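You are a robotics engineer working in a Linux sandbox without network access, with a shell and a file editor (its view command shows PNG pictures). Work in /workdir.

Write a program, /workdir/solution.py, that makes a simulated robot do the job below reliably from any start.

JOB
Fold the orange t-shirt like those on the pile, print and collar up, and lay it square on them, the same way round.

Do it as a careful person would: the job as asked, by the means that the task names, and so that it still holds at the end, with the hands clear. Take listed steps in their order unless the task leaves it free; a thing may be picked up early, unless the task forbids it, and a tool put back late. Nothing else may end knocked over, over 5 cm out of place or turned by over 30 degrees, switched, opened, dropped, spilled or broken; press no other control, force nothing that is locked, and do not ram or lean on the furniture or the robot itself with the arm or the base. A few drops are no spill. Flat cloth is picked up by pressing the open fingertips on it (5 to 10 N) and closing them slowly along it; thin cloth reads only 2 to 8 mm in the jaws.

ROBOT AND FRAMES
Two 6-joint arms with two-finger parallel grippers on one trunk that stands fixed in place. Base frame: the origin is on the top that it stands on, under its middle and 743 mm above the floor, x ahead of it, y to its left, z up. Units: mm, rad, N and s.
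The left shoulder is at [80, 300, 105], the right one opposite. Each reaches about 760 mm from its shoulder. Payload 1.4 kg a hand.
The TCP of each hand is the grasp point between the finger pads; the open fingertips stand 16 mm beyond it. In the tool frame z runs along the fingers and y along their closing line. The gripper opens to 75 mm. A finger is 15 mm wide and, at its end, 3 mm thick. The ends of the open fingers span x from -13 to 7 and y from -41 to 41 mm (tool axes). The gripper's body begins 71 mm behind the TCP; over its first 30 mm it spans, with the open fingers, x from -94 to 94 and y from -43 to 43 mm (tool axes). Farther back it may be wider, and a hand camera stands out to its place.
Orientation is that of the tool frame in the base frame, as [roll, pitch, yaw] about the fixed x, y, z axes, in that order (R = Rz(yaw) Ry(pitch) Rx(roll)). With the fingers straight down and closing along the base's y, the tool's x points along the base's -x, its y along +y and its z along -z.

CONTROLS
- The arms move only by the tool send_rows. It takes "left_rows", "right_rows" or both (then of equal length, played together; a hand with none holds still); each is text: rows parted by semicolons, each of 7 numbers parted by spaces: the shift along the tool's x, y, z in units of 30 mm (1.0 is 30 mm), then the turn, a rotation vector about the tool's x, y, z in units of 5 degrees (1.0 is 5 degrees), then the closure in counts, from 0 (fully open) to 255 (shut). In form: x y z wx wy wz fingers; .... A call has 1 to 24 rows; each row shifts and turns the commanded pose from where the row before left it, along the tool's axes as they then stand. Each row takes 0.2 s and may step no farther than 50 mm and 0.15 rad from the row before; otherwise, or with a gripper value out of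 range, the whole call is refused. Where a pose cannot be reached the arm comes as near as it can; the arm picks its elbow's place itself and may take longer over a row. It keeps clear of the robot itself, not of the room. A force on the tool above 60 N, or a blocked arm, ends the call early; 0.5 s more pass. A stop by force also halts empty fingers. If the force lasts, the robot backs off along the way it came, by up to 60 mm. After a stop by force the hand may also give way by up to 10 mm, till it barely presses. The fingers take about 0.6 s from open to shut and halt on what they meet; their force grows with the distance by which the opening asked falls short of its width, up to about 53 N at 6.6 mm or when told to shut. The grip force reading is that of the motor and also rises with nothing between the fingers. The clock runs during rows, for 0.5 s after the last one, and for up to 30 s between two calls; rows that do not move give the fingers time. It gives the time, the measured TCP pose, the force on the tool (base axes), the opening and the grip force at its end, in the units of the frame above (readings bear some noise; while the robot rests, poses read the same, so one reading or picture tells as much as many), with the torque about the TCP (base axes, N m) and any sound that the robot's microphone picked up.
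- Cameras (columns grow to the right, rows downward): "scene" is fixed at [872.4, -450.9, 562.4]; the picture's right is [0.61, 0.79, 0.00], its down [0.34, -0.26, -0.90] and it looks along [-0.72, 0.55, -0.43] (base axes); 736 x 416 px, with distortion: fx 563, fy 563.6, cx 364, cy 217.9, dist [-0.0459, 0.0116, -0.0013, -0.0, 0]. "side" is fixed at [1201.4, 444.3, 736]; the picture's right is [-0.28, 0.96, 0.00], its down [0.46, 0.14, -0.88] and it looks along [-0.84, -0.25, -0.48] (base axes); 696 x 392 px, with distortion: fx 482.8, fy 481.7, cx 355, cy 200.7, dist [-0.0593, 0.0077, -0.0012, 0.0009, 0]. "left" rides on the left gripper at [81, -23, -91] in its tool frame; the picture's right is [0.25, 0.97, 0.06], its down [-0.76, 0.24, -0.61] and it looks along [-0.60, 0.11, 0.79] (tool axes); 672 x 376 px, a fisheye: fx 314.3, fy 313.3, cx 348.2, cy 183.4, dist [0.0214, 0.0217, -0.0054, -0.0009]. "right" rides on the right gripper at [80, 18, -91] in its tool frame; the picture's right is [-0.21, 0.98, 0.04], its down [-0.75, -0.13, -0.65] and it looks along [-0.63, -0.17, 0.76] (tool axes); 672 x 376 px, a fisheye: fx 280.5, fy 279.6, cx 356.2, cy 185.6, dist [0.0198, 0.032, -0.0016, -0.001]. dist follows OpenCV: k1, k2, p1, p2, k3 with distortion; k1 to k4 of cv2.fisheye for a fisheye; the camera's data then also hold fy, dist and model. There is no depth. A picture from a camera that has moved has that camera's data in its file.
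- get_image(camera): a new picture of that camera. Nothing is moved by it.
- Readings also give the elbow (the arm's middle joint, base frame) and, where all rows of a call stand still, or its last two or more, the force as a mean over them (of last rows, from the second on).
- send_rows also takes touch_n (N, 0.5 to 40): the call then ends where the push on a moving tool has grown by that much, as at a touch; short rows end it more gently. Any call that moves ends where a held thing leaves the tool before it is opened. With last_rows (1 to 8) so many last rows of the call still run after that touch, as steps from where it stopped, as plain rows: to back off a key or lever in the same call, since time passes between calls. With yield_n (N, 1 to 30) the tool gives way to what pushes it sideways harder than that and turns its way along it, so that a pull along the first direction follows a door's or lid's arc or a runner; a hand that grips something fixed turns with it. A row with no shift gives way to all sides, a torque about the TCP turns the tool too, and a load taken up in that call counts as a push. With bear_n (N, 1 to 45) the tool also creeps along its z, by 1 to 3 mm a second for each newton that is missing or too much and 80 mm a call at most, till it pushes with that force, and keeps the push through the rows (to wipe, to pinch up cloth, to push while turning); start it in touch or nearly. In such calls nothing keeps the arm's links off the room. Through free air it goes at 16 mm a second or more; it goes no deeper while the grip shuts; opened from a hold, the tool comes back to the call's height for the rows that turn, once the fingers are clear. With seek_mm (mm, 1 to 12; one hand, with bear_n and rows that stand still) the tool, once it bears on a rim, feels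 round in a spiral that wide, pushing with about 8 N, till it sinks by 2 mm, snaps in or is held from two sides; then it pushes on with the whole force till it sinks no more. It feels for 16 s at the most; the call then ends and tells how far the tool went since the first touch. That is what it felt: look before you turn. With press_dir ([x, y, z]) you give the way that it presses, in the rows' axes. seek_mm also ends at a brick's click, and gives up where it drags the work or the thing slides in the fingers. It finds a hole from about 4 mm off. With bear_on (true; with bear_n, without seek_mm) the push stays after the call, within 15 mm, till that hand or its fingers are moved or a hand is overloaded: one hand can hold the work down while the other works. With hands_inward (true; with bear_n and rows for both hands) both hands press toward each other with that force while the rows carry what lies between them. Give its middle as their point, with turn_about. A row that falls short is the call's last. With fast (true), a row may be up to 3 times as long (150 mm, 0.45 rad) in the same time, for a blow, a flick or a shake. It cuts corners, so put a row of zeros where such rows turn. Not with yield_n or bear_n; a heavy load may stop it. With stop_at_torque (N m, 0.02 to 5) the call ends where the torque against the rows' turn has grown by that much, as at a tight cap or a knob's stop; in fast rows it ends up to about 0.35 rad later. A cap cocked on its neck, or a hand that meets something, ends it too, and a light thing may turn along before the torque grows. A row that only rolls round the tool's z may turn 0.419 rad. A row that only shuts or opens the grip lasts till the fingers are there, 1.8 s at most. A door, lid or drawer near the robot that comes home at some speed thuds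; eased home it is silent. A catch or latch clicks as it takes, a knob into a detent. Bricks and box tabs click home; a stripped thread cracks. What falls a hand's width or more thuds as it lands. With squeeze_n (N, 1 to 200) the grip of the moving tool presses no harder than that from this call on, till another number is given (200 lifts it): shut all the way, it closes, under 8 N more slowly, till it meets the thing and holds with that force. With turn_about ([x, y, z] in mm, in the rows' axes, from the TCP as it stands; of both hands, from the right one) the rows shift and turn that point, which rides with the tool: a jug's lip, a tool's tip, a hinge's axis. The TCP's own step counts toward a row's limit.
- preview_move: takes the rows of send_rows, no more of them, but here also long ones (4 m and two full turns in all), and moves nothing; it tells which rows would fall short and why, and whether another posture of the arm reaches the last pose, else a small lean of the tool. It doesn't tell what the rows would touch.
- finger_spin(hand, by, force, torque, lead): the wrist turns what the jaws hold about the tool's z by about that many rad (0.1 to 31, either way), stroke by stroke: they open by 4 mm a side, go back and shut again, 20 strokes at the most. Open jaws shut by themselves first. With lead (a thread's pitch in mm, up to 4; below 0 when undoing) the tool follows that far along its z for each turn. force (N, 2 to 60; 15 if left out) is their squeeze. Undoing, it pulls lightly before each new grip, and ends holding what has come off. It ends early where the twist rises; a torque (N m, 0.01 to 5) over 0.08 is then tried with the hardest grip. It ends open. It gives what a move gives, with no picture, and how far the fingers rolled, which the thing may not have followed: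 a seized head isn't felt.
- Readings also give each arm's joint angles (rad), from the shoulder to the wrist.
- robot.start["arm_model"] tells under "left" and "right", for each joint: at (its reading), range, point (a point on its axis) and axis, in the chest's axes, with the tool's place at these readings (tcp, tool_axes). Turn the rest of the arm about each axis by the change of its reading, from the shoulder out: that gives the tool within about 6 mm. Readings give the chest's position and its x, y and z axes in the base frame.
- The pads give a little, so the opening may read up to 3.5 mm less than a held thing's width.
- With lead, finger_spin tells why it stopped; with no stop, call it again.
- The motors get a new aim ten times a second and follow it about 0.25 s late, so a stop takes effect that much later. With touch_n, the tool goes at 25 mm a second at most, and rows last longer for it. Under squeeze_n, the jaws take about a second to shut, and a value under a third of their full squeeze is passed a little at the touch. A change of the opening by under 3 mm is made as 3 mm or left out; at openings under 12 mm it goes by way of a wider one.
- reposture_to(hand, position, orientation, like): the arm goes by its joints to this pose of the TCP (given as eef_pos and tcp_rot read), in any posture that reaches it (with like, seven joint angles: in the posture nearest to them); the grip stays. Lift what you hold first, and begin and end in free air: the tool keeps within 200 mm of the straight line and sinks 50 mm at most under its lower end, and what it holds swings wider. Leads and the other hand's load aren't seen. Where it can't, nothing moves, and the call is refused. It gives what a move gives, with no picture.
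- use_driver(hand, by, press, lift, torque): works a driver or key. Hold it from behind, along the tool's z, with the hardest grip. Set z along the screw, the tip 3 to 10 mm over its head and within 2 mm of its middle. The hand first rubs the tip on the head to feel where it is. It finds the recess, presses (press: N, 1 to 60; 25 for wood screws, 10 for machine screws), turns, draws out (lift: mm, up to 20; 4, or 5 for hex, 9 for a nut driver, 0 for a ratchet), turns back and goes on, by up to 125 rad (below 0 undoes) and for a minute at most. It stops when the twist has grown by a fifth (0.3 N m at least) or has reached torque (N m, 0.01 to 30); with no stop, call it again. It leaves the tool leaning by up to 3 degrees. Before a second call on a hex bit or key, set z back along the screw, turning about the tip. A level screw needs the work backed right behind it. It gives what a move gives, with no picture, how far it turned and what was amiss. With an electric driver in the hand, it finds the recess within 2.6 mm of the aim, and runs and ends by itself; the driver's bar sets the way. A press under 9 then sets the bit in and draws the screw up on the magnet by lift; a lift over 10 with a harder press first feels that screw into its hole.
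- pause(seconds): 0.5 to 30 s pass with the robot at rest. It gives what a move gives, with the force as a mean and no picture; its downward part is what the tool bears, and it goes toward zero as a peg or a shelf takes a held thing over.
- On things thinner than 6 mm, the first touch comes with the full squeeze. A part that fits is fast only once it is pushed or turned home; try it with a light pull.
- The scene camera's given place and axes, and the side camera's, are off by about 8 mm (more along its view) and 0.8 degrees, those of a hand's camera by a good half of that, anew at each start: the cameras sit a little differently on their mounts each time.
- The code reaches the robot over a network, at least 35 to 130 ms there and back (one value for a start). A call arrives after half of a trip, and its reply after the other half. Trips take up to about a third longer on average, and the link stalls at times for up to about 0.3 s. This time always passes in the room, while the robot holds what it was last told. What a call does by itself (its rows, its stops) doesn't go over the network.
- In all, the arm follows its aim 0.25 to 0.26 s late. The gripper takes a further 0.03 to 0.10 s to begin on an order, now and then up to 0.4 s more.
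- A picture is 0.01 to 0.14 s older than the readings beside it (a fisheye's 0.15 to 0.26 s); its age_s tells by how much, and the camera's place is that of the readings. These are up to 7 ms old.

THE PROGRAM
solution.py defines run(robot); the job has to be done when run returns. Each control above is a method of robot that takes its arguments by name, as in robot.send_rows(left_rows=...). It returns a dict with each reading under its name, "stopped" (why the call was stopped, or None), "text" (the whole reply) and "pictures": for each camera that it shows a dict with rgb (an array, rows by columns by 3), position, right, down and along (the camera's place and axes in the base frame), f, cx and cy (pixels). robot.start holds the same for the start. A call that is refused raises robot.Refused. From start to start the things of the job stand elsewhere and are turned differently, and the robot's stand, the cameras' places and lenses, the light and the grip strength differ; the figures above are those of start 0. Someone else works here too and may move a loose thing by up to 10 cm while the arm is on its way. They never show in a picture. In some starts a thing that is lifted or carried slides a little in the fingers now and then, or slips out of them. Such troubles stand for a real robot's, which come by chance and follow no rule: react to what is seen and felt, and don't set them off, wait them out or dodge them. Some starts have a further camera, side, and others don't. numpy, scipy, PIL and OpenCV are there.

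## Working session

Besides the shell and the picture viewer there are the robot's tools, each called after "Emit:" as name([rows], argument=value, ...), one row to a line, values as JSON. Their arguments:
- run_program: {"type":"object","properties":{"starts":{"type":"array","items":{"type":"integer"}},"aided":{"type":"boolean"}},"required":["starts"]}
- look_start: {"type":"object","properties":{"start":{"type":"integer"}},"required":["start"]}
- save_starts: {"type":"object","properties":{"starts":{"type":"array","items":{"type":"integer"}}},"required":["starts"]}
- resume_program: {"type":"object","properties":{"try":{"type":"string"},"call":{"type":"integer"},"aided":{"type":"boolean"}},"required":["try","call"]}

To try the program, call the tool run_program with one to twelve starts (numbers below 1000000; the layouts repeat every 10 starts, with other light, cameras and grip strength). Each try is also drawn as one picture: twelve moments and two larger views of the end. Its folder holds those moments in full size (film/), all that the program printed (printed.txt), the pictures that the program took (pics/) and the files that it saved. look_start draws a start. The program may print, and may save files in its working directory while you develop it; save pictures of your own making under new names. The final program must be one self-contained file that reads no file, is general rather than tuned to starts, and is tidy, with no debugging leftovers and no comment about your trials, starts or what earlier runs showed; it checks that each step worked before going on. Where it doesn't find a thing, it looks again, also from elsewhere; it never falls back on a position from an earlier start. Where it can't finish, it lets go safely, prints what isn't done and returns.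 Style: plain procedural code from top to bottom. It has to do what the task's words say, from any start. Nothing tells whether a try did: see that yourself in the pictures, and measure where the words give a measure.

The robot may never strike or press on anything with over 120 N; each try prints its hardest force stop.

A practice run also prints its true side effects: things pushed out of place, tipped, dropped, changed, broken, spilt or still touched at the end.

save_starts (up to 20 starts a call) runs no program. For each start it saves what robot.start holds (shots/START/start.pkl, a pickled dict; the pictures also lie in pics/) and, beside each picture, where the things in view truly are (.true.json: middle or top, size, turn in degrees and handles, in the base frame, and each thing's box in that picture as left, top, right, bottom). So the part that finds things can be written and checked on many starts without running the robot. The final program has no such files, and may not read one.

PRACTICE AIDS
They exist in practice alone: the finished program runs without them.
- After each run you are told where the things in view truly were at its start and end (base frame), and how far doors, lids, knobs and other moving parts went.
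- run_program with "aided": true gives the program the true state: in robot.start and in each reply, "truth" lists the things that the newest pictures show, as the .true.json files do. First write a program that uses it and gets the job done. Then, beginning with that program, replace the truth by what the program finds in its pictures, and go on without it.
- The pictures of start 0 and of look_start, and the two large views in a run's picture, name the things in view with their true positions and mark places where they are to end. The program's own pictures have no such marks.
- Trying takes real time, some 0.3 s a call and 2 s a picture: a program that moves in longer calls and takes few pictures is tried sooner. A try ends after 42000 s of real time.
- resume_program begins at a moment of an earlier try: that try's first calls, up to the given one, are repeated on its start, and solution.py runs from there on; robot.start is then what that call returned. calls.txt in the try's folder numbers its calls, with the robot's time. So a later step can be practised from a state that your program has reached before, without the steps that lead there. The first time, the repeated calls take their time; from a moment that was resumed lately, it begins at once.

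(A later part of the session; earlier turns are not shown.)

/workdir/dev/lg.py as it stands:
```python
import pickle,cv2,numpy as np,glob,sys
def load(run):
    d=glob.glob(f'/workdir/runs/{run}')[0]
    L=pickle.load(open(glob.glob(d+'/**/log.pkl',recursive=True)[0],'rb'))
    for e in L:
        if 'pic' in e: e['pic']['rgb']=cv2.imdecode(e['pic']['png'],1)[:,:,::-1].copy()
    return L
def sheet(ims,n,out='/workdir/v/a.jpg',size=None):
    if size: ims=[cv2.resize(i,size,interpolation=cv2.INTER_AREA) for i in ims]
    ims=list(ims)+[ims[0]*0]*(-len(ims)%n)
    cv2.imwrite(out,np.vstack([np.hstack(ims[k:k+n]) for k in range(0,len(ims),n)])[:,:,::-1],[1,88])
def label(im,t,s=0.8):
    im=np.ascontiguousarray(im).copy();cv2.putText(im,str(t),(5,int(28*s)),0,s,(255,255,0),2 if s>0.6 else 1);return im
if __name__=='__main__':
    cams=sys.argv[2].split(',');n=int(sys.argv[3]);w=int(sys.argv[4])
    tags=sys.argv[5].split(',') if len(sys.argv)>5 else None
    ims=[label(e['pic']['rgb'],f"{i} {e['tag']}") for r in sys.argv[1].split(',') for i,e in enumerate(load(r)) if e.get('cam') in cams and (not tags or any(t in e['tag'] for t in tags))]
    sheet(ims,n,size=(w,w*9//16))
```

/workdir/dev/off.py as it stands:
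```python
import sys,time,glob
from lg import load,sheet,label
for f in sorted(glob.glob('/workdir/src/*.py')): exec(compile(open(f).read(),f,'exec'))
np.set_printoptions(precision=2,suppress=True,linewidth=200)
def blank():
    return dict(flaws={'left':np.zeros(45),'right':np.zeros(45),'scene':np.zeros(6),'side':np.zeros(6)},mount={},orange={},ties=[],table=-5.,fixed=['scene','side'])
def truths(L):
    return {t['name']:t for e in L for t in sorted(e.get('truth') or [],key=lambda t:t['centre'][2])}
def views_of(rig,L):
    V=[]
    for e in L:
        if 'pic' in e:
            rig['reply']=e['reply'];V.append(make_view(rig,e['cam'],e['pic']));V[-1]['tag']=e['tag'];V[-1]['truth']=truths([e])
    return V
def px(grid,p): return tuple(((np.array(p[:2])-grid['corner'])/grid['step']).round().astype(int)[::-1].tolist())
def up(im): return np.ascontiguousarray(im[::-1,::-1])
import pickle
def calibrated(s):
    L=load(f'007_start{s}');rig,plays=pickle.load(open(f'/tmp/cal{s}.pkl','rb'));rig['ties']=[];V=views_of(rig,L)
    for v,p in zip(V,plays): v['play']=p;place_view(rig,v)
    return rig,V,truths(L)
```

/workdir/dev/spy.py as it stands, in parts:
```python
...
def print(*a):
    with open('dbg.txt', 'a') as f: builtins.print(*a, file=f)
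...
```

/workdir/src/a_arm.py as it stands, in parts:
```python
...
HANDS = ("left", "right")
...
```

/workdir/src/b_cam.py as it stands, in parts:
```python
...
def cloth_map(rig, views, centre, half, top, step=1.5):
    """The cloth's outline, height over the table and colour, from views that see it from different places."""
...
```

Emit:
run_program(starts=[4,14,24,34,44,54,64,74,84,94,104,114], aided=true)

```text
start 4: the program ran to its end; ended at 260 s after 208 calls; force stops 0; side effects: none; picture: runs/017_start4/film.png
truly, at the start (base frame, mm): orange club t-shirt middle [327.0, -59.0, -1.0], its own corners (two of the hem, then the upper outer ends) [[504.0, -242.0, -1.0], [205.0, -282.0, -1.0], [86.0, 11.0, 0.0], [542.0, 72.0, 0.0]], the middle of its top edge [304.0, 120.0, -1.0], 100% lying open; shirt basket middle [671.0, 164.0, 30.0], turned 9.0 degrees; folded club t-shirt middle [671.0, -139.0, 38.0]; folded club t-shirt middle [666.0, -138.0, 19.0]; shirt board middle [667.0, -137.0, 3.0], turned 31.0 degrees
truly, at the end (base frame, mm): orange club t-shirt middle [582.0, -110.0, 44.0], its own corners (two of the hem, then the upper outer ends) [[544.0, -128.0, 65.0], [500.0, -156.0, 15.0], [572.0, -66.0, 40.0], [603.0, -233.0, 57.0]], the middle of its top edge [510.0, -143.0, 33.0], 27% lying open; folded club t-shirt middle [667.0, -140.0, 37.0]; folded club t-shirt middle [662.0, -138.0, 18.0]; shirt board middle [662.0, -137.0, 3.0], turned 32.0 degrees; shirt basket middle [678.0, 152.0, 30.0], turned 10.0 degrees

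start 14: the program ran to its end; ended at 258 s after 210 calls; force stops 2, the hardest at 66 N; side effects: none; picture: runs/017_start14/film.png
truly, at the start (base frame, mm): orange club t-shirt middle [327.0, -59.0, -1.0], its own corners (two of the hem, then the upper outer ends) [[504.0, -242.0, -1.0], [205.0, -282.0, -1.0], [86.0, 11.0, 0.0], [542.0, 72.0, 0.0]], the middle of its top edge [304.0, 120.0, -1.0], 100% lying open; shirt basket middle [671.0, 164.0, 30.0], turned 9.0 degrees; folded club t-shirt middle [671.0, -139.0, 38.0]; folded club t-shirt middle [666.0, -138.0, 19.0]; shirt board middle [667.0, -137.0, 3.0], turned 31.0 degrees
truly, at the end (base frame, mm): orange club t-shirt middle [578.0, -86.0, 37.0], its own corners (two of the hem, then the upper outer ends) [[564.0, -147.0, 42.0], [470.0, -77.0, 4.0], [555.0, -83.0, 24.0], [519.0, -147.0, -2.0]], the middle of its top edge [593.0, -9.0, 31.0], 22% lying open; folded club t-shirt middle [669.0, -142.0, 36.0]; folded club t-shirt middle [665.0, -147.0, 18.0]; shirt board middle [665.0, -146.0, 3.0], turned 34.0 degrees; shirt basket middle [676.0, 162.0, 30.0], turned 10.0 degrees

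start 24: the program ran to its end; ended at 276 s after 207 calls; force stops 0; side effects: none; picture: runs/017_start24/film.png
truly, at the start (base frame, mm): orange club t-shirt middle [327.0, -59.0, -1.0], its own corners (two of the hem, then the upper outer ends) [[504.0, -242.0, -1.0], [205.0, -282.0, -1.0], [86.0, 11.0, 0.0], [542.0, 72.0, 0.0]], the middle of its top edge [304.0, 120.0, -1.0], 100% lying open; shirt basket middle [671.0, 164.0, 30.0], turned 9.0 degrees; folded club t-shirt middle [671.0, -139.0, 38.0]; folded club t-shirt middle [666.0, -138.0, 19.0]; shirt board middle [667.0, -137.0, 3.0], turned 31.0 degrees
truly, at the end (base frame, mm): orange club t-shirt middle [578.0, -87.0, 41.0], its own corners (two of the hem, then the upper outer ends) [[571.0, -101.0, 71.0], [507.0, -142.0, 24.0], [593.0, -121.0, 52.0], [617.0, -151.0, 67.0]], the middle of its top edge [509.0, -122.0, 42.0], 23% lying open; folded club t-shirt middle [659.0, -137.0, 36.0]; folded club t-shirt middle [654.0, -136.0, 18.0]; shirt board middle [654.0, -135.0, 3.0], turned 35.0 degrees; shirt basket middle [671.0, 162.0, 30.0], turned 9.0 degrees

start 34: the program ran to its end; ended at 266 s after 211 calls; force stops 0; side effects: none; picture: runs/017_start34/film.png
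truly, at the start (base frame, mm): orange club t-shirt middle [327.0, -59.0, -1.0], its own corners (two of the hem, then the upper outer ends) [[504.0, -242.0, -1.0], [205.0, -282.0, -1.0], [86.0, 11.0, 0.0], [542.0, 72.0, 0.0]], the middle of its top edge [304.0, 120.0, -1.0], 100% lying open; shirt basket middle [671.0, 164.0, 30.0], turned 9.0 degrees; folded club t-shirt middle [671.0, -139.0, 38.0]; folded club t-shirt middle [666.0, -138.0, 19.0]; shirt board middle [667.0, -137.0, 3.0], turned 31.0 degrees
truly, at the end (base frame, mm): orange club t-shirt middle [613.0, -83.0, 47.0], its own corners (two of the hem, then the upper outer ends) [[546.0, -153.0, 43.0], [473.0, -76.0, 12.0], [639.0, -87.0, 54.0], [627.0, -146.0, 56.0]], the middle of its top edge [675.0, -122.0, 50.0], 32% lying open; folded club t-shirt middle [671.0, -140.0, 37.0]; folded club t-shirt middle [666.0, -138.0, 18.0]; shirt board middle [667.0, -137.0, 3.0], turned 31.0 degrees; shirt basket middle [682.0, 163.0, 30.0], turned 10.0 degrees

start 44: the program ran to its end; ended at 251 s after 207 calls; force stops 1, the hardest at 60 N; side effects: none; picture: runs/017_start44/film.png
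truly, at the start (base frame, mm): orange club t-shirt middle [327.0, -59.0, -1.0], its own corners (two of the hem, then the upper outer ends) [[504.0, -242.0, -1.0], [205.0, -282.0, -1.0], [86.0, 11.0, 0.0], [542.0, 72.0, 0.0]], the middle of its top edge [304.0, 120.0, -1.0], 100% lying open; shirt basket middle [671.0, 164.0, 30.0], turned 9.0 degrees; folded club t-shirt middle [671.0, -139.0, 38.0]; folded club t-shirt middle [666.0, -138.0, 19.0]; shirt board middle [667.0, -137.0, 3.0], turned 31.0 degrees
truly, at the end (base frame, mm): orange club t-shirt middle [457.0, 64.0, 8.0], its own corners (two of the hem, then the upper outer ends) [[301.0, 116.0, -1.0], [429.0, 183.0, 15.0], [467.0, 73.0, 2.0], [461.0, -65.0, 5.0]], the middle of its top edge [436.0, 143.0, 10.0], 40% lying open; folded club t-shirt middle [670.0, -139.0, 38.0]; folded club t-shirt middle [666.0, -138.0, 18.0]; shirt board middle [667.0, -137.0, 3.0], turned 31.0 degrees; shirt basket middle [675.0, 162.0, 30.0], turned 9.0 degrees

start 54: the program ran to its end; ended at 260 s after 203 calls; force stops 0; side effects: none; picture: runs/017_start54/film.png
truly, at the start (base frame, mm): orange club t-shirt middle [327.0, -59.0, -1.0], its own corners (two of the hem, then the upper outer ends) [[504.0, -242.0, -1.0], [205.0, -282.0, -1.0], [86.0, 11.0, 0.0], [542.0, 72.0, 0.0]], the middle of its top edge [304.0, 120.0, -1.0], 100% lying open; shirt basket middle [671.0, 164.0, 30.0], turned 9.0 degrees; folded club t-shirt middle [671.0, -139.0, 38.0]; folded club t-shirt middle [666.0, -138.0, 19.0]; shirt board middle [667.0, -137.0, 3.0], turned 31.0 degrees
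truly, at the end (base frame, mm): orange club t-shirt middle [449.0, 68.0, 9.0], its own corners (two of the hem, then the upper outer ends) [[292.0, 86.0, 3.0], [416.0, 195.0, 14.0], [387.0, 70.0, 14.0], [507.0, -57.0, 1.0]], the middle of its top edge [440.0, 114.0, 10.0], 38% lying open; folded club t-shirt middle [670.0, -140.0, 38.0]; folded club t-shirt middle [666.0, -139.0, 18.0]; shirt board middle [667.0, -137.0, 3.0], turned 31.0 degrees; shirt basket middle [685.0, 170.0, 30.0], turned 11.0 degrees

start 64: the program ran to its end; ended at 246 s after 208 calls; force stops 0; side effects: none; picture: runs/017_start64/film.png
truly, at the start (base frame, mm): orange club t-shirt middle [327.0, -59.0, -1.0], its own corners (two of the hem, then the upper outer ends) [[504.0, -242.0, -1.0], [205.0, -282.0, -1.0], [86.0, 11.0, 0.0], [542.0, 72.0, 0.0]], the middle of its top edge [304.0, 120.0, -1.0], 100% lying open; shirt basket middle [671.0, 164.0, 30.0], turned 9.0 degrees; folded club t-shirt middle [671.0, -139.0, 38.0]; folded club t-shirt middle [666.0, -138.0, 19.0]; shirt board middle [667.0, -137.0, 3.0], turned 31.0 degrees
truly, at the end (base frame, mm): orange club t-shirt middle [435.0, 58.0, 6.0], its own corners (two of the hem, then the upper outer ends) [[247.0, -56.0, 0.0], [257.0, 116.0, 12.0], [510.0, 27.0, 4.0], [556.0, -57.0, 1.0]], the middle of its top edge [579.0, 98.0, -1.0], 61% lying open; folded club t-shirt middle [670.0, -139.0, 38.0]; folded club t-shirt middle [666.0, -139.0, 19.0]; shirt board middle [667.0, -137.0, 3.0], turned 31.0 degrees; shirt basket middle [687.0, 165.0, 30.0], turned 11.0 degrees

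start 74: the program ran to its end; ended at 179 s after 133 calls; force stops 0; side effects: none; picture: runs/017_start74/film.png
truly, at the start (base frame, mm): orange club t-shirt middle [327.0, -59.0, -1.0], its own corners (two of the hem, then the upper outer ends) [[504.0, -242.0, -1.0], [205.0, -282.0, -1.0], [86.0, 11.0, 0.0], [542.0, 72.0, 0.0]], the middle of its top edge [304.0, 120.0, -1.0], 100% lying open; shirt basket middle [671.0, 164.0, 30.0], turned 9.0 degrees; folded club t-shirt middle [671.0, -139.0, 38.0]; folded club t-shirt middle [666.0, -138.0, 19.0]; shirt board middle [667.0, -137.0, 3.0], turned 31.0 degrees
truly, at the end (base frame, mm): orange club t-shirt middle [367.0, 10.0, 2.0], its own corners (two of the hem, then the upper outer ends) [[249.0, -197.0, -1.0], [159.0, 60.0, -1.0], [465.0, 40.0, 7.0], [549.0, -62.0, 9.0]], the middle of its top edge [507.0, 116.0, -1.0], 74% lying open; shirt basket middle [655.0, 143.0, 30.0], turned 3.0 degrees; folded club t-shirt middle [671.0, -139.0, 38.0]; folded club t-shirt middle [666.0, -138.0, 19.0]; shirt board middle [667.0, -137.0, 3.0], turned 31.0 degrees
e "solution.py", line 583, in travel
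    raise Unfinished("the arms are in each other's way")
<run_path>.Unfinished: the arms are in each other's way

start 84: the program ran to its end; ended at 254 s after 214 calls; force stops 0; side effects: club pile was pushed out of place; picture: runs/017_start84/film.png
truly, at the start (base frame, mm): orange club t-shirt middle [327.0, -59.0, -1.0], its own corners (two of the hem, then the upper outer ends) [[504.0, -242.0, -1.0], [205.0, -282.0, -1.0], [86.0, 11.0, 0.0], [542.0, 72.0, 0.0]], the middle of its top edge [304.0, 120.0, -1.0], 100% lying open; shirt basket middle [671.0, 164.0, 30.0], turned 9.0 degrees; folded club t-shirt middle [671.0, -139.0, 38.0]; folded club t-shirt middle [666.0, -138.0, 19.0]; shirt board middle [667.0, -137.0, 3.0], turned 31.0 degrees
truly, at the end (base frame, mm): orange club t-shirt middle [465.0, 66.0, 8.0], its own corners (two of the hem, then the upper outer ends) [[295.0, -57.0, -1.0], [326.0, 132.0, 12.0], [523.0, 67.0, 13.0], [578.0, -53.0, 8.0]], the middle of its top edge [578.0, 132.0, 3.0], 55% lying open; folded club t-shirt middle [369.0, -89.0, 8.0]; folded club t-shirt middle [638.0, -135.0, 18.0]; shirt board middle [667.0, -137.0, 3.0], turned 31.0 degrees; shirt basket middle [681.0, 161.0, 30.0], turned 10.0 degrees

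start 94: the program ran to its end; ended at 269 s after 216 calls; force stops 0; side effects: none; picture: runs/017_start94/film.png
truly, at the start (base frame, mm): orange club t-shirt middle [327.0, -59.0, -1.0], its own corners (two of the hem, then the upper outer ends) [[504.0, -242.0, -1.0], [205.0, -282.0, -1.0], [86.0, 11.0, 0.0], [542.0, 72.0, 0.0]], the middle of its top edge [304.0, 120.0, -1.0], 100% lying open; shirt basket middle [671.0, 164.0, 30.0], turned 9.0 degrees; folded club t-shirt middle [671.0, -139.0, 38.0]; folded club t-shirt middle [666.0, -138.0, 19.0]; shirt board middle [667.0, -137.0, 3.0], turned 31.0 degrees
truly, at the end (base frame, mm): orange club t-shirt middle [619.0, -105.0, 60.0], its own corners (two of the hem, then the upper outer ends) [[555.0, -115.0, 58.0], [489.0, -112.0, -1.0], [690.0, -89.0, 78.0], [655.0, -192.0, 58.0]], the middle of its top edge [613.0, -99.0, 51.0], 22% lying open; folded club t-shirt middle [672.0, -143.0, 38.0]; folded club t-shirt middle [666.0, -139.0, 18.0]; shirt board middle [667.0, -137.0, 3.0], turned 31.0 degrees; shirt basket middle [685.0, 162.0, 30.0], turned 11.0 degrees

start 104: the program ran to its end; ended at 249 s after 204 calls; force stops 0; side effects: none; picture: runs/017_start104/film.png
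truly, at the start (base frame, mm): orange club t-shirt middle [327.0, -59.0, -1.0], its own corners (two of the hem, then the upper outer ends) [[504.0, -242.0, -1.0], [205.0, -282.0, -1.0], [86.0, 11.0, 0.0], [542.0, 72.0, 0.0]], the middle of its top edge [304.0, 120.0, -1.0], 100% lying open; shirt basket middle [671.0, 164.0, 30.0], turned 9.0 degrees; folded club t-shirt middle [671.0, -139.0, 38.0]; folded club t-shirt middle [666.0, -138.0, 19.0]; shirt board middle [667.0, -137.0, 3.0], turned 31.0 degrees
truly, at the end (base frame, mm): orange club t-shirt middle [590.0, -105.0, 46.0], its own corners (two of the hem, then the upper outer ends) [[586.0, -156.0, 73.0], [518.0, -147.0, 3.0], [584.0, -84.0, 45.0], [607.0, -112.0, 74.0]], the middle of its top edge [554.0, -19.0, 35.0], 22% lying open; folded club t-shirt middle [671.0, -143.0, 37.0]; folded club t-shirt middle [667.0, -140.0, 18.0]; shirt board middle [667.0, -137.0, 3.0], turned 31.0 degrees; shirt basket middle [673.0, 163.0, 30.0], turned 9.0 degrees

start 114: the program ran to its end; ended at 256 s after 205 calls; force stops 0; side effects: none; picture: runs/017_start114/film.png
truly, at the start (base frame, mm): orange club t-shirt middle [327.0, -59.0, -1.0], its own corners (two of the hem, then the upper outer ends) [[504.0, -242.0, -1.0], [205.0, -282.0, -1.0], [86.0, 11.0, 0.0], [542.0, 72.0, 0.0]], the middle of its top edge [304.0, 120.0, -1.0], 100% lying open; shirt basket middle [671.0, 164.0, 30.0], turned 9.0 degrees; folded club t-shirt middle [671.0, -139.0, 38.0]; folded club t-shirt middle [666.0, -138.0, 19.0]; shirt board middle [667.0, -137.0, 3.0], turned 31.0 degrees
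truly, at the end (base frame, mm): orange club t-shirt middle [581.0, -91.0, 47.0], its own corners (two of the hem, then the upper outer ends) [[558.0, -120.0, 57.0], [476.0, -38.0, -1.0], [552.0, -55.0, 62.0], [563.0, -99.0, 35.0]], the middle of its top edge [582.0, -16.0, 33.0], 20% lying open; folded club t-shirt middle [671.0, -140.0, 37.0]; folded club t-shirt middle [667.0, -139.0, 18.0]; shirt board middle [667.0, -137.0, 3.0], turned 31.0 degrees; shirt basket middle [679.0, 162.0, 30.0], turned 11.0 degrees
```

```bash
cd /workdir && for s in 4 14 24 34 44 54 64 74 84 94 104 114; do echo "--- $s"; grep -E "NOTE|^slide|^plan|^shirt|False" runs/017_start$s/dbg.txt | cut -c1-130 | sed 's/{.*//' | grep -v "stops so far" | head -12; done | head -70; cd dev; python maps.py 017:4,14,24,34,44,54,64,74,84,94,104,114 6 320 side1,strip,packet h=0
```

```text
--- 4
slide 0.02800000000042082 ['left', 'right']
shirt flat [343.61 -34.73] 99.67874219891684 0.9825594293417976 edges [[-149, -151, -150, -233, -132], [148, 150, 151, 228, 134]]
plan side0 0.41854096673590796 [np.float64(0.41854096673590796)] 5.3 s 
NOTE 79 send_rows None ["left hand out of reach, approached as far as the arm can: row 5 (row 5: the arm would meet the robot's bo
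pinch False
shirt side0 [339.68 -38.59] 99.33529460400196 0.9791315977586644 edges [[-151, -151, -151, -230, -130], [78, 78, 77, 77, 81]]
plan side1 0.24428813993225645 [np.float64(0.24428813993225645)] 1.2 s 
pinch False
lead False
shirt side1 [345.03 -40.94] 100.55580163004065 0.981552049574415 edges [[-140, -143, -143, -215, -109], [79, 81, 81, 79, 80]]
slide 0.2403092179962058 ['left', 'right']
shirt strip [341.52  26.37] 29.86627577909553 0.971263959029803 edges [[-143, -147, -140, -176, -86], [77, 79, 80, 79, 80]]
--- 14
slide 0.028000000000353617 ['left', 'right']
shirt flat [342.32 -35.05] 99.33069846584159 0.9628420999512187 edges [[-147, -147, -146, -231, -133], [144, 147, 148, 229, 130]]
plan side0 0.39681466927395215 [np.float64(0.39681466927395215)] 2.9 s 
NOTE 79 send_rows None ["left hand out of reach, approached as far as the arm can: row 5 (row 5: the arm would meet the robot's bo
pinch False
shirt side0 [339.12 -35.64] 99.72111224043223 0.9713128739449917 edges [[-151, -150, -151, -229, -131], [90, 84, 76, 77, 79]]
plan side1 0.24925584321211697 [np.float64(0.24925584321211697)] 1.3 s 
NOTE 99 send_rows stopped in row 10 (left hand): the force on the tool passed its limit at 60 N (the readings are from after the s
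pinch False
lead False
shirt side1 [347.27 -38.35] 101.65823651917052 0.9732124024467412 edges [[-88, -95, -114, -204, -109], [99, 90, 83, 80, 79]]
slide 0.2472850656081851 ['left', 'right']
--- 24
slide 0.02800000000037246 ['left', 'right']
shirt flat [343.97 -34.19] 99.50596854386573 0.9764281235701818 edges [[-149, -149, -148, -232, -129], [146, 149, 149, 228, 134]]
plan side0 0.40765596258924736 [np.float64(0.40765596258924736)] 2.2 s 
NOTE 79 send_rows None ["left hand out of reach, approached as far as the arm can: row 6 (row 6: the arm would meet the robot's bo
pinch False
shirt side0 [343.2  -35.87] 99.25156214851864 0.9810593900481541 edges [[-151, -151, -150, -229, -132], [82, 80, 77, 79, 81]]
plan side1 0.23384317729102355 [np.float64(0.23384317729102355)] 1.2 s 
pinch False
lead False
shirt side1 [349.23 -39.4 ] 100.31755739086162 0.9801819018296352 edges [[-93, -98, -124, -212, -108], [80, 81, 81, 80, 81]]
slide 0.22727807479633663 ['left', 'right']
shirt strip [338.23  27.39] 29.336611995589692 0.9533017533936652 edges [[-91, -148, -141, -176, -84], [75, 80, 80, 79, 79]]
--- 34
slide 0.028000000000299955 ['left', 'right']
shirt flat [343.28 -33.74] 99.248266603429 0.9758931552587646 edges [[-149, -150, -150, -233, -130], [148, 149, 150, 227, 134]]
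plan side0 0.4053079613149081 [np.float64(0.4053079613149081)] 3.6 s 
NOTE 79 send_rows None ["left hand out of reach, approached as far as the arm can: row 5 (row 5: the arm would meet the robot's bo
pinch False
shirt side0 [342.91 -34.67] 98.93659133184411 0.9880378988309251 edges [[-151, -151, -150, -230, -132], [86, 88, 89, 88, 92]]
plan side1 0.23207187946471436 [np.float64(0.23207187946471436)] 1.3 s 
pinch False
lead False
shirt side1 [342.72 -41.07] 98.5554445743504 0.9715994020926756 edges [[-111, -110, -123, -218, -113], [74, 80, 84, 86, 89]]
slide 0.19914540350024953 ['left', 'right']
shirt strip [339.06  27.05] 28.415887198000178 0.9481044885432288 edges [[-81, -161, -150, -178, -83], [67, 76, 81, 82, 85]]
--- 44
slide 0.028000000000369524 ['left', 'right']
shirt flat [343.36 -34.77] 99.91835865511153 0.9801455989410987 edges [[-150, -149, -148, -233, -130], [149, 150, 149, 227, 135]]
plan side0 0.4048620555037603 [np.float64(0.4048620555037603)] 2.2 s 
NOTE 79 send_rows None ["left hand out of reach, approached as far as the arm can: row 5 (row 5: the arm would meet the robot's bo
pinch False
shirt side0 [342.38 -35.74] 97.74245705915664 0.9816465169833045 edges [[-151, -150, -150, -229, -135], [78, 78, 78, 79, 80]]
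plan side1 0.21642121426561714 [np.float64(0.21642121426561714)] 1.4 s 
NOTE 99 send_rows stopped in row 10 (left hand): the force on the tool passed its limit at 60 N (the readings are from after the s
pinch False
lead False
shirt side1 [344.52 -35.99] 98.78994677950483 0.9815209665955935 edges [[-142, -147, -147, -229, -128], [81, 81, 80, 80, 81]]
slide 0.2167031071878457 ['left', 'right']
--- 54
slide 0.028000000000363002 ['left', 'right']
shirt flat [343.86 -32.96] 99.36049942925179 0.9706078140201752 edges [[-149, -150, -148, -231, -130], [146, 149, 150, 227, 132]]
plan side0 0.40042873193856604 [np.float64(0.40042873193856604)] 2.9 s 
shirt side0 [338.68 -34.81] 99.48728724521698 0.9762563393268787 edges [[-151, -151, -150, -229, -134], [83, 80, 77, 76, 73]]
```

View /workdir/v/a.jpg

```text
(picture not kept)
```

```bash
cd /workdir && grep -A8 "plan side" runs/017_start24/dbg.txt | cut -c1-330; grep -A7 "plan half" runs/017_start{4,14,34}/dbg.txt | cut -d: -f2- | cut -c1-300 | sed 's/runs.*txt-//'
```

```text
plan side0 0.40765596258924736 [np.float64(0.40765596258924736)] 2.2 s {'left': (array([123.08,  17.63]), array([0.75, 0.66, 0.  ]), array([ 0.26, -0.29, -0.92])), 'right': (array([ 248.29, -231.94]), array([0.99, 0.17, 0.  ]), array([-0.03,  0.2 , -0.98]))}
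NOTE 79 send_rows None ["left hand out of reach, approached as far as the arm can: row 6 (row 6: the arm would meet the robot's body; short by 9.0 mm and 0.035 rad)"]
pinch False
== side0 shut call 79 clock 99.1 real 132
    left [108.7   6.    6.4] off [0. 0. 0.] q [-1.47 -0.04  2.28  0.48 -0.2  -0.65] F [-1.9, 0.5, 11.1] w 39.8
    right [ 230.4 -236.     1. ] off [ 4.7  7.6 12. ] q [-0.05 -0.21  2.51  0.87 -0.19  1.28] F [-1.2, -0.4, 10.4] w 39.8
lead True
== side0 over call 80 clock 102.5 real 165
    left [355.7  67.3   5.5] off [  0.6  10.8 -10.8] q [-0.41  0.96  1.06  1.46  0.68  0.3 ] F [-1.3, 0.3, 2.0] w 3.0
--
plan side1 0.23384317729102355 [np.float64(0.23384317729102355)] 1.2 s {'left': (array([535.7 ,  84.22]), array([-1. ,  0.1, -0. ]), array([-0.02, -0.2 , -0.98])), 'right': (array([ 501.37, -191.71]), array([-0.99, -0.16, -0.  ]), array([-0.03,  0.2 , -0.98]))}
pinch False
== side1 shut call 99 clock 130.2 real 227
    left [572.7  80.1  55.3] off [ 51.6 -18.6  89.3] q [-0.26  0.93  0.76  1.15  0.26 -1.82] F [-0.5, 2.5, 18.3] w 0.0
    right [ 505.2 -193.4    1.4] off [16.5  1.  25.1] q [ 0.25  0.77  1.17  1.15 -0.2  -1.54] F [1.8, 0.0, 9.1] w 3.4
lead False
== side1 over call 100 clock 133.5 real 260
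    left [306.3  47.3  28.3] off [2.8 0.9 1.9] q [-1.03 -0.17  2.78 -0.37 -0.63 -1.99] F [0.0, 0.4, 0.9] w 0.0
    right [ 424.5 -204.7   17.1] off [ 1.  -0.3  0.8] q [ 0.36  0.02  2.8  -0.72 -0.03 -1.52] F [2.2, 0.7, -0.2] w 3.2
plan half 1.5016410760958852 [np.float64(1.65920790028586)] 0.7 s {'left': (array([455.31, 161.2 ]), array([ 0.98,  0.22, -0.  ]), array([ 0.04, -0.19, -0.98])), 'right': (array([514.46,  56.19]), array([0.98, 0.22, 0.  ]), array([-0.12,  0.55, -0.83]))}
pinch True
== half shut call 137 clock 179.0 real 456
    left [459.3 161.8   2. ] off [18.7 -5.3 22. ] q [-0.35  0.57  1.49  0.89  0.2   0.93] F [1.9, -0.9, 8.6] w 2.1
    right [522.5  55.5   2.5] off [17.5 17.8 48.7] q [ 0.43  1.23  0.54  1.17 -0.57  1.77] F [1.5, 1.4, 10.0] w 1.8
lead True
lead True
== half over call 143 clock 184.1 real 513
--
plan half 4.433729080847471 [np.float64(4.433729080847471)] 0.4 s {'left': (array([442.37, 153.78]), array([0.96, 0.29, 0.  ]), array([ 0.06, -0.19, -0.98])), 'right': (array([506.36,  50.71]), array([0.96, 0.29, 0.  ]), array([-0.21,  0.69, -0.7 ]))}
 1, the hardest at 60 N']
 1, the hardest at 60 N']
 1, the hardest at 60 N']
pinch False
== half shut call 138 clock 178.0 real 435
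    left [449.7 157.5   0.3] off [21.6 -2.6 20.9] q [-0.37  0.55  1.53  0.86  0.16  0.82] F [1.9, 0.7, 8.9] w 2.2
    right [520.4  51.5  11.3] off [21.2 16.5 60.7] q [ 0.38  1.26  0.54  1.15 -0.75  1.61] F [3.8, 2.0, 12.0] w 0.0
--
plan half 10.703616675872066 [np.float64(10.703616675872066)] 0.7 s {'left': (array([452.19, 159.03]), array([-0.71,  0.7 ,  0.  ]), array([-0.27, -0.28, -0.92])), 'right': (array([510.46,  51.33]), array([-0.48,  0.88, -0.  ]), array([ 0.34,  0.19, -0.92]))}
pinch True
== half shut call 136 clock 181.2 real 419
    left [449.1 163.9  -4.1] off [-5.2 -5.8 23.6] q [-0.13  0.96  0.97  1.41  0.33 -0.95] F [-3.4, 0.9, 6.1] w 4.4
    right [512.3  46.6   0.4] off [21.2  9.6 39.4] q [0.67 1.17 0.45 1.1  0.06 0.09] F [0.0, -1.2, 6.3] w 4.1
lead True
 row 3 (row 3: the arm would meet the other arm; short by 13.0 mm and 0.017 rad)', 'right hand out of reach, approached as far as the arm can: row 3 (row 3: the arm would meet the other arm; short by 4.0 mm and 0.017 rad)']
lead False
```

```bash
cd /workdir/dev && ls /tmp/cal*.pkl; cat e1.py; cat > t14.py <<'EOF'
from off import *
A=[];B=[]
for s in (10,12,13,15,17,19):
    rig,V,T=calibrated(s)
    if s==10: print([(i,v['camera'],v['tag']) for i,v in enumerate(V)])
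    c=np.array(T['orange club t-shirt']['centre'][:2])
    W=[v for v in V[4:] if v['camera'] in HANDS and v['place'][2]>380 and 'pile' not in v['tag']]
    ch=cloth_map(rig,W[-6:],c,280,40)
    A.append(label(up(ch['rgb'].astype('u1')),s))
    B.append(up((cv2.applyColorMap(np.clip(ch['height']*255/35,0,255).astype('u1'),cv2.COLORMAP_TURBO)[:,:,::-1]*ch['cloth'][...,None]).astype('u1')))
sheet(A[:3]+B[:3]+A[3:]+B[3:],3,size=(400,400))
EOF
python t14.py
```

```text
/tmp/cal10.pkl
/tmp/cal11.pkl
/tmp/cal12.pkl
/tmp/cal13.pkl
/tmp/cal14.pkl
/tmp/cal15.pkl
/tmp/cal16.pkl
/tmp/cal17.pkl
/tmp/cal18.pkl
/tmp/cal19.pkl

def main(rig):
    robot = rig['robot']
    for h in HANDS: make_view(rig, h, robot.start['pictures'][h])
    for h in HANDS: settle(rig, h)
    say(rig, 'over')
    for h in HANDS:
        s = 1 if h == 'left' else -1
        for target, eye in (((330, -40 * s), (330, 50 * s)), ((400, 240 * s), (380, 220 * s)), ((450, 520 * s), (380, 290 * s))):
            look(rig, h, [*target, 0], [*eye, 500], 1.9 * s); say(rig, 'over', [h])
    c = np.array(TRUTH['orange club t-shirt']['centre'])
    for h in HANDS[::-1]:
        s = 1 if h == 'left' else -1
        out = np.r_[unit(c[:2] - BASE[h]), 0]; side = np.cross(UP, out)
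        for a, b, ea, eb, z, roll in ((0, 90, 0, 70, 450, 1.9), (0, -90, 0, -70, 450, 1.9), (40, 50, 60, 120, 260, 1.2), (60, 0, -40, 0, 240, 0), (-60, 0, -120, 0, 240, -.3), (0, -50, 0, -120, 260, -1.2), (0, 0, 0, 0, 380, -1.9)):
            TAG[0] = 'cal'
            look(rig, h, c + a * out + b * s * side, c + ea * out + eb * s * side + z * UP, roll * s); say(rig, 'cal', [h])
    p = np.array(TRUTH['folded club t-shirt']['centre'])
    h = min(HANDS, key=lambda h: np.linalg.norm(p[:2] - BASE[h]))
    out = np.r_[unit(p[:2] - BASE[h]), 0]; side = np.cross(UP, out)
    for eb, roll in ((80, -1.9), (-80, -1.9), (0, 1.9)):
        TAG[0] = 'pile'
        look(rig, h, p, p + eb * side - 40 * out + 270 * UP, roll); say(rig, 'pile', [h])
[(0, 'scene', ''), (1, 'right', ''), (2, 'left', ''), (3, 'side', ''), (4, 'left', 'over'), (5, 'left', 'over'), (6, 'left', 'over'), (7, 'right', 'over'), (8, 'right', 'over'), (9, 'right', 'over'), (10, 'right', 'cal'), (11, 'right', 'cal'), (12, 'right', 'cal'), (13, 'right', 'cal'), (14, 'right', 'cal'), (15, 'right', 'cal'), (16, 'right', 'cal'), (17, 'left', 'cal'), (18, 'left', 'cal'), (19, 'left', 'cal'), (20, 'left', 'cal'), (21, 'left', 'cal'), (22, 'left', 'cal'), (23, 'left', 'cal'), (24, 'left', 'pile'), (25, 'left', 'pile'), (26, 'left', 'pile')]
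```

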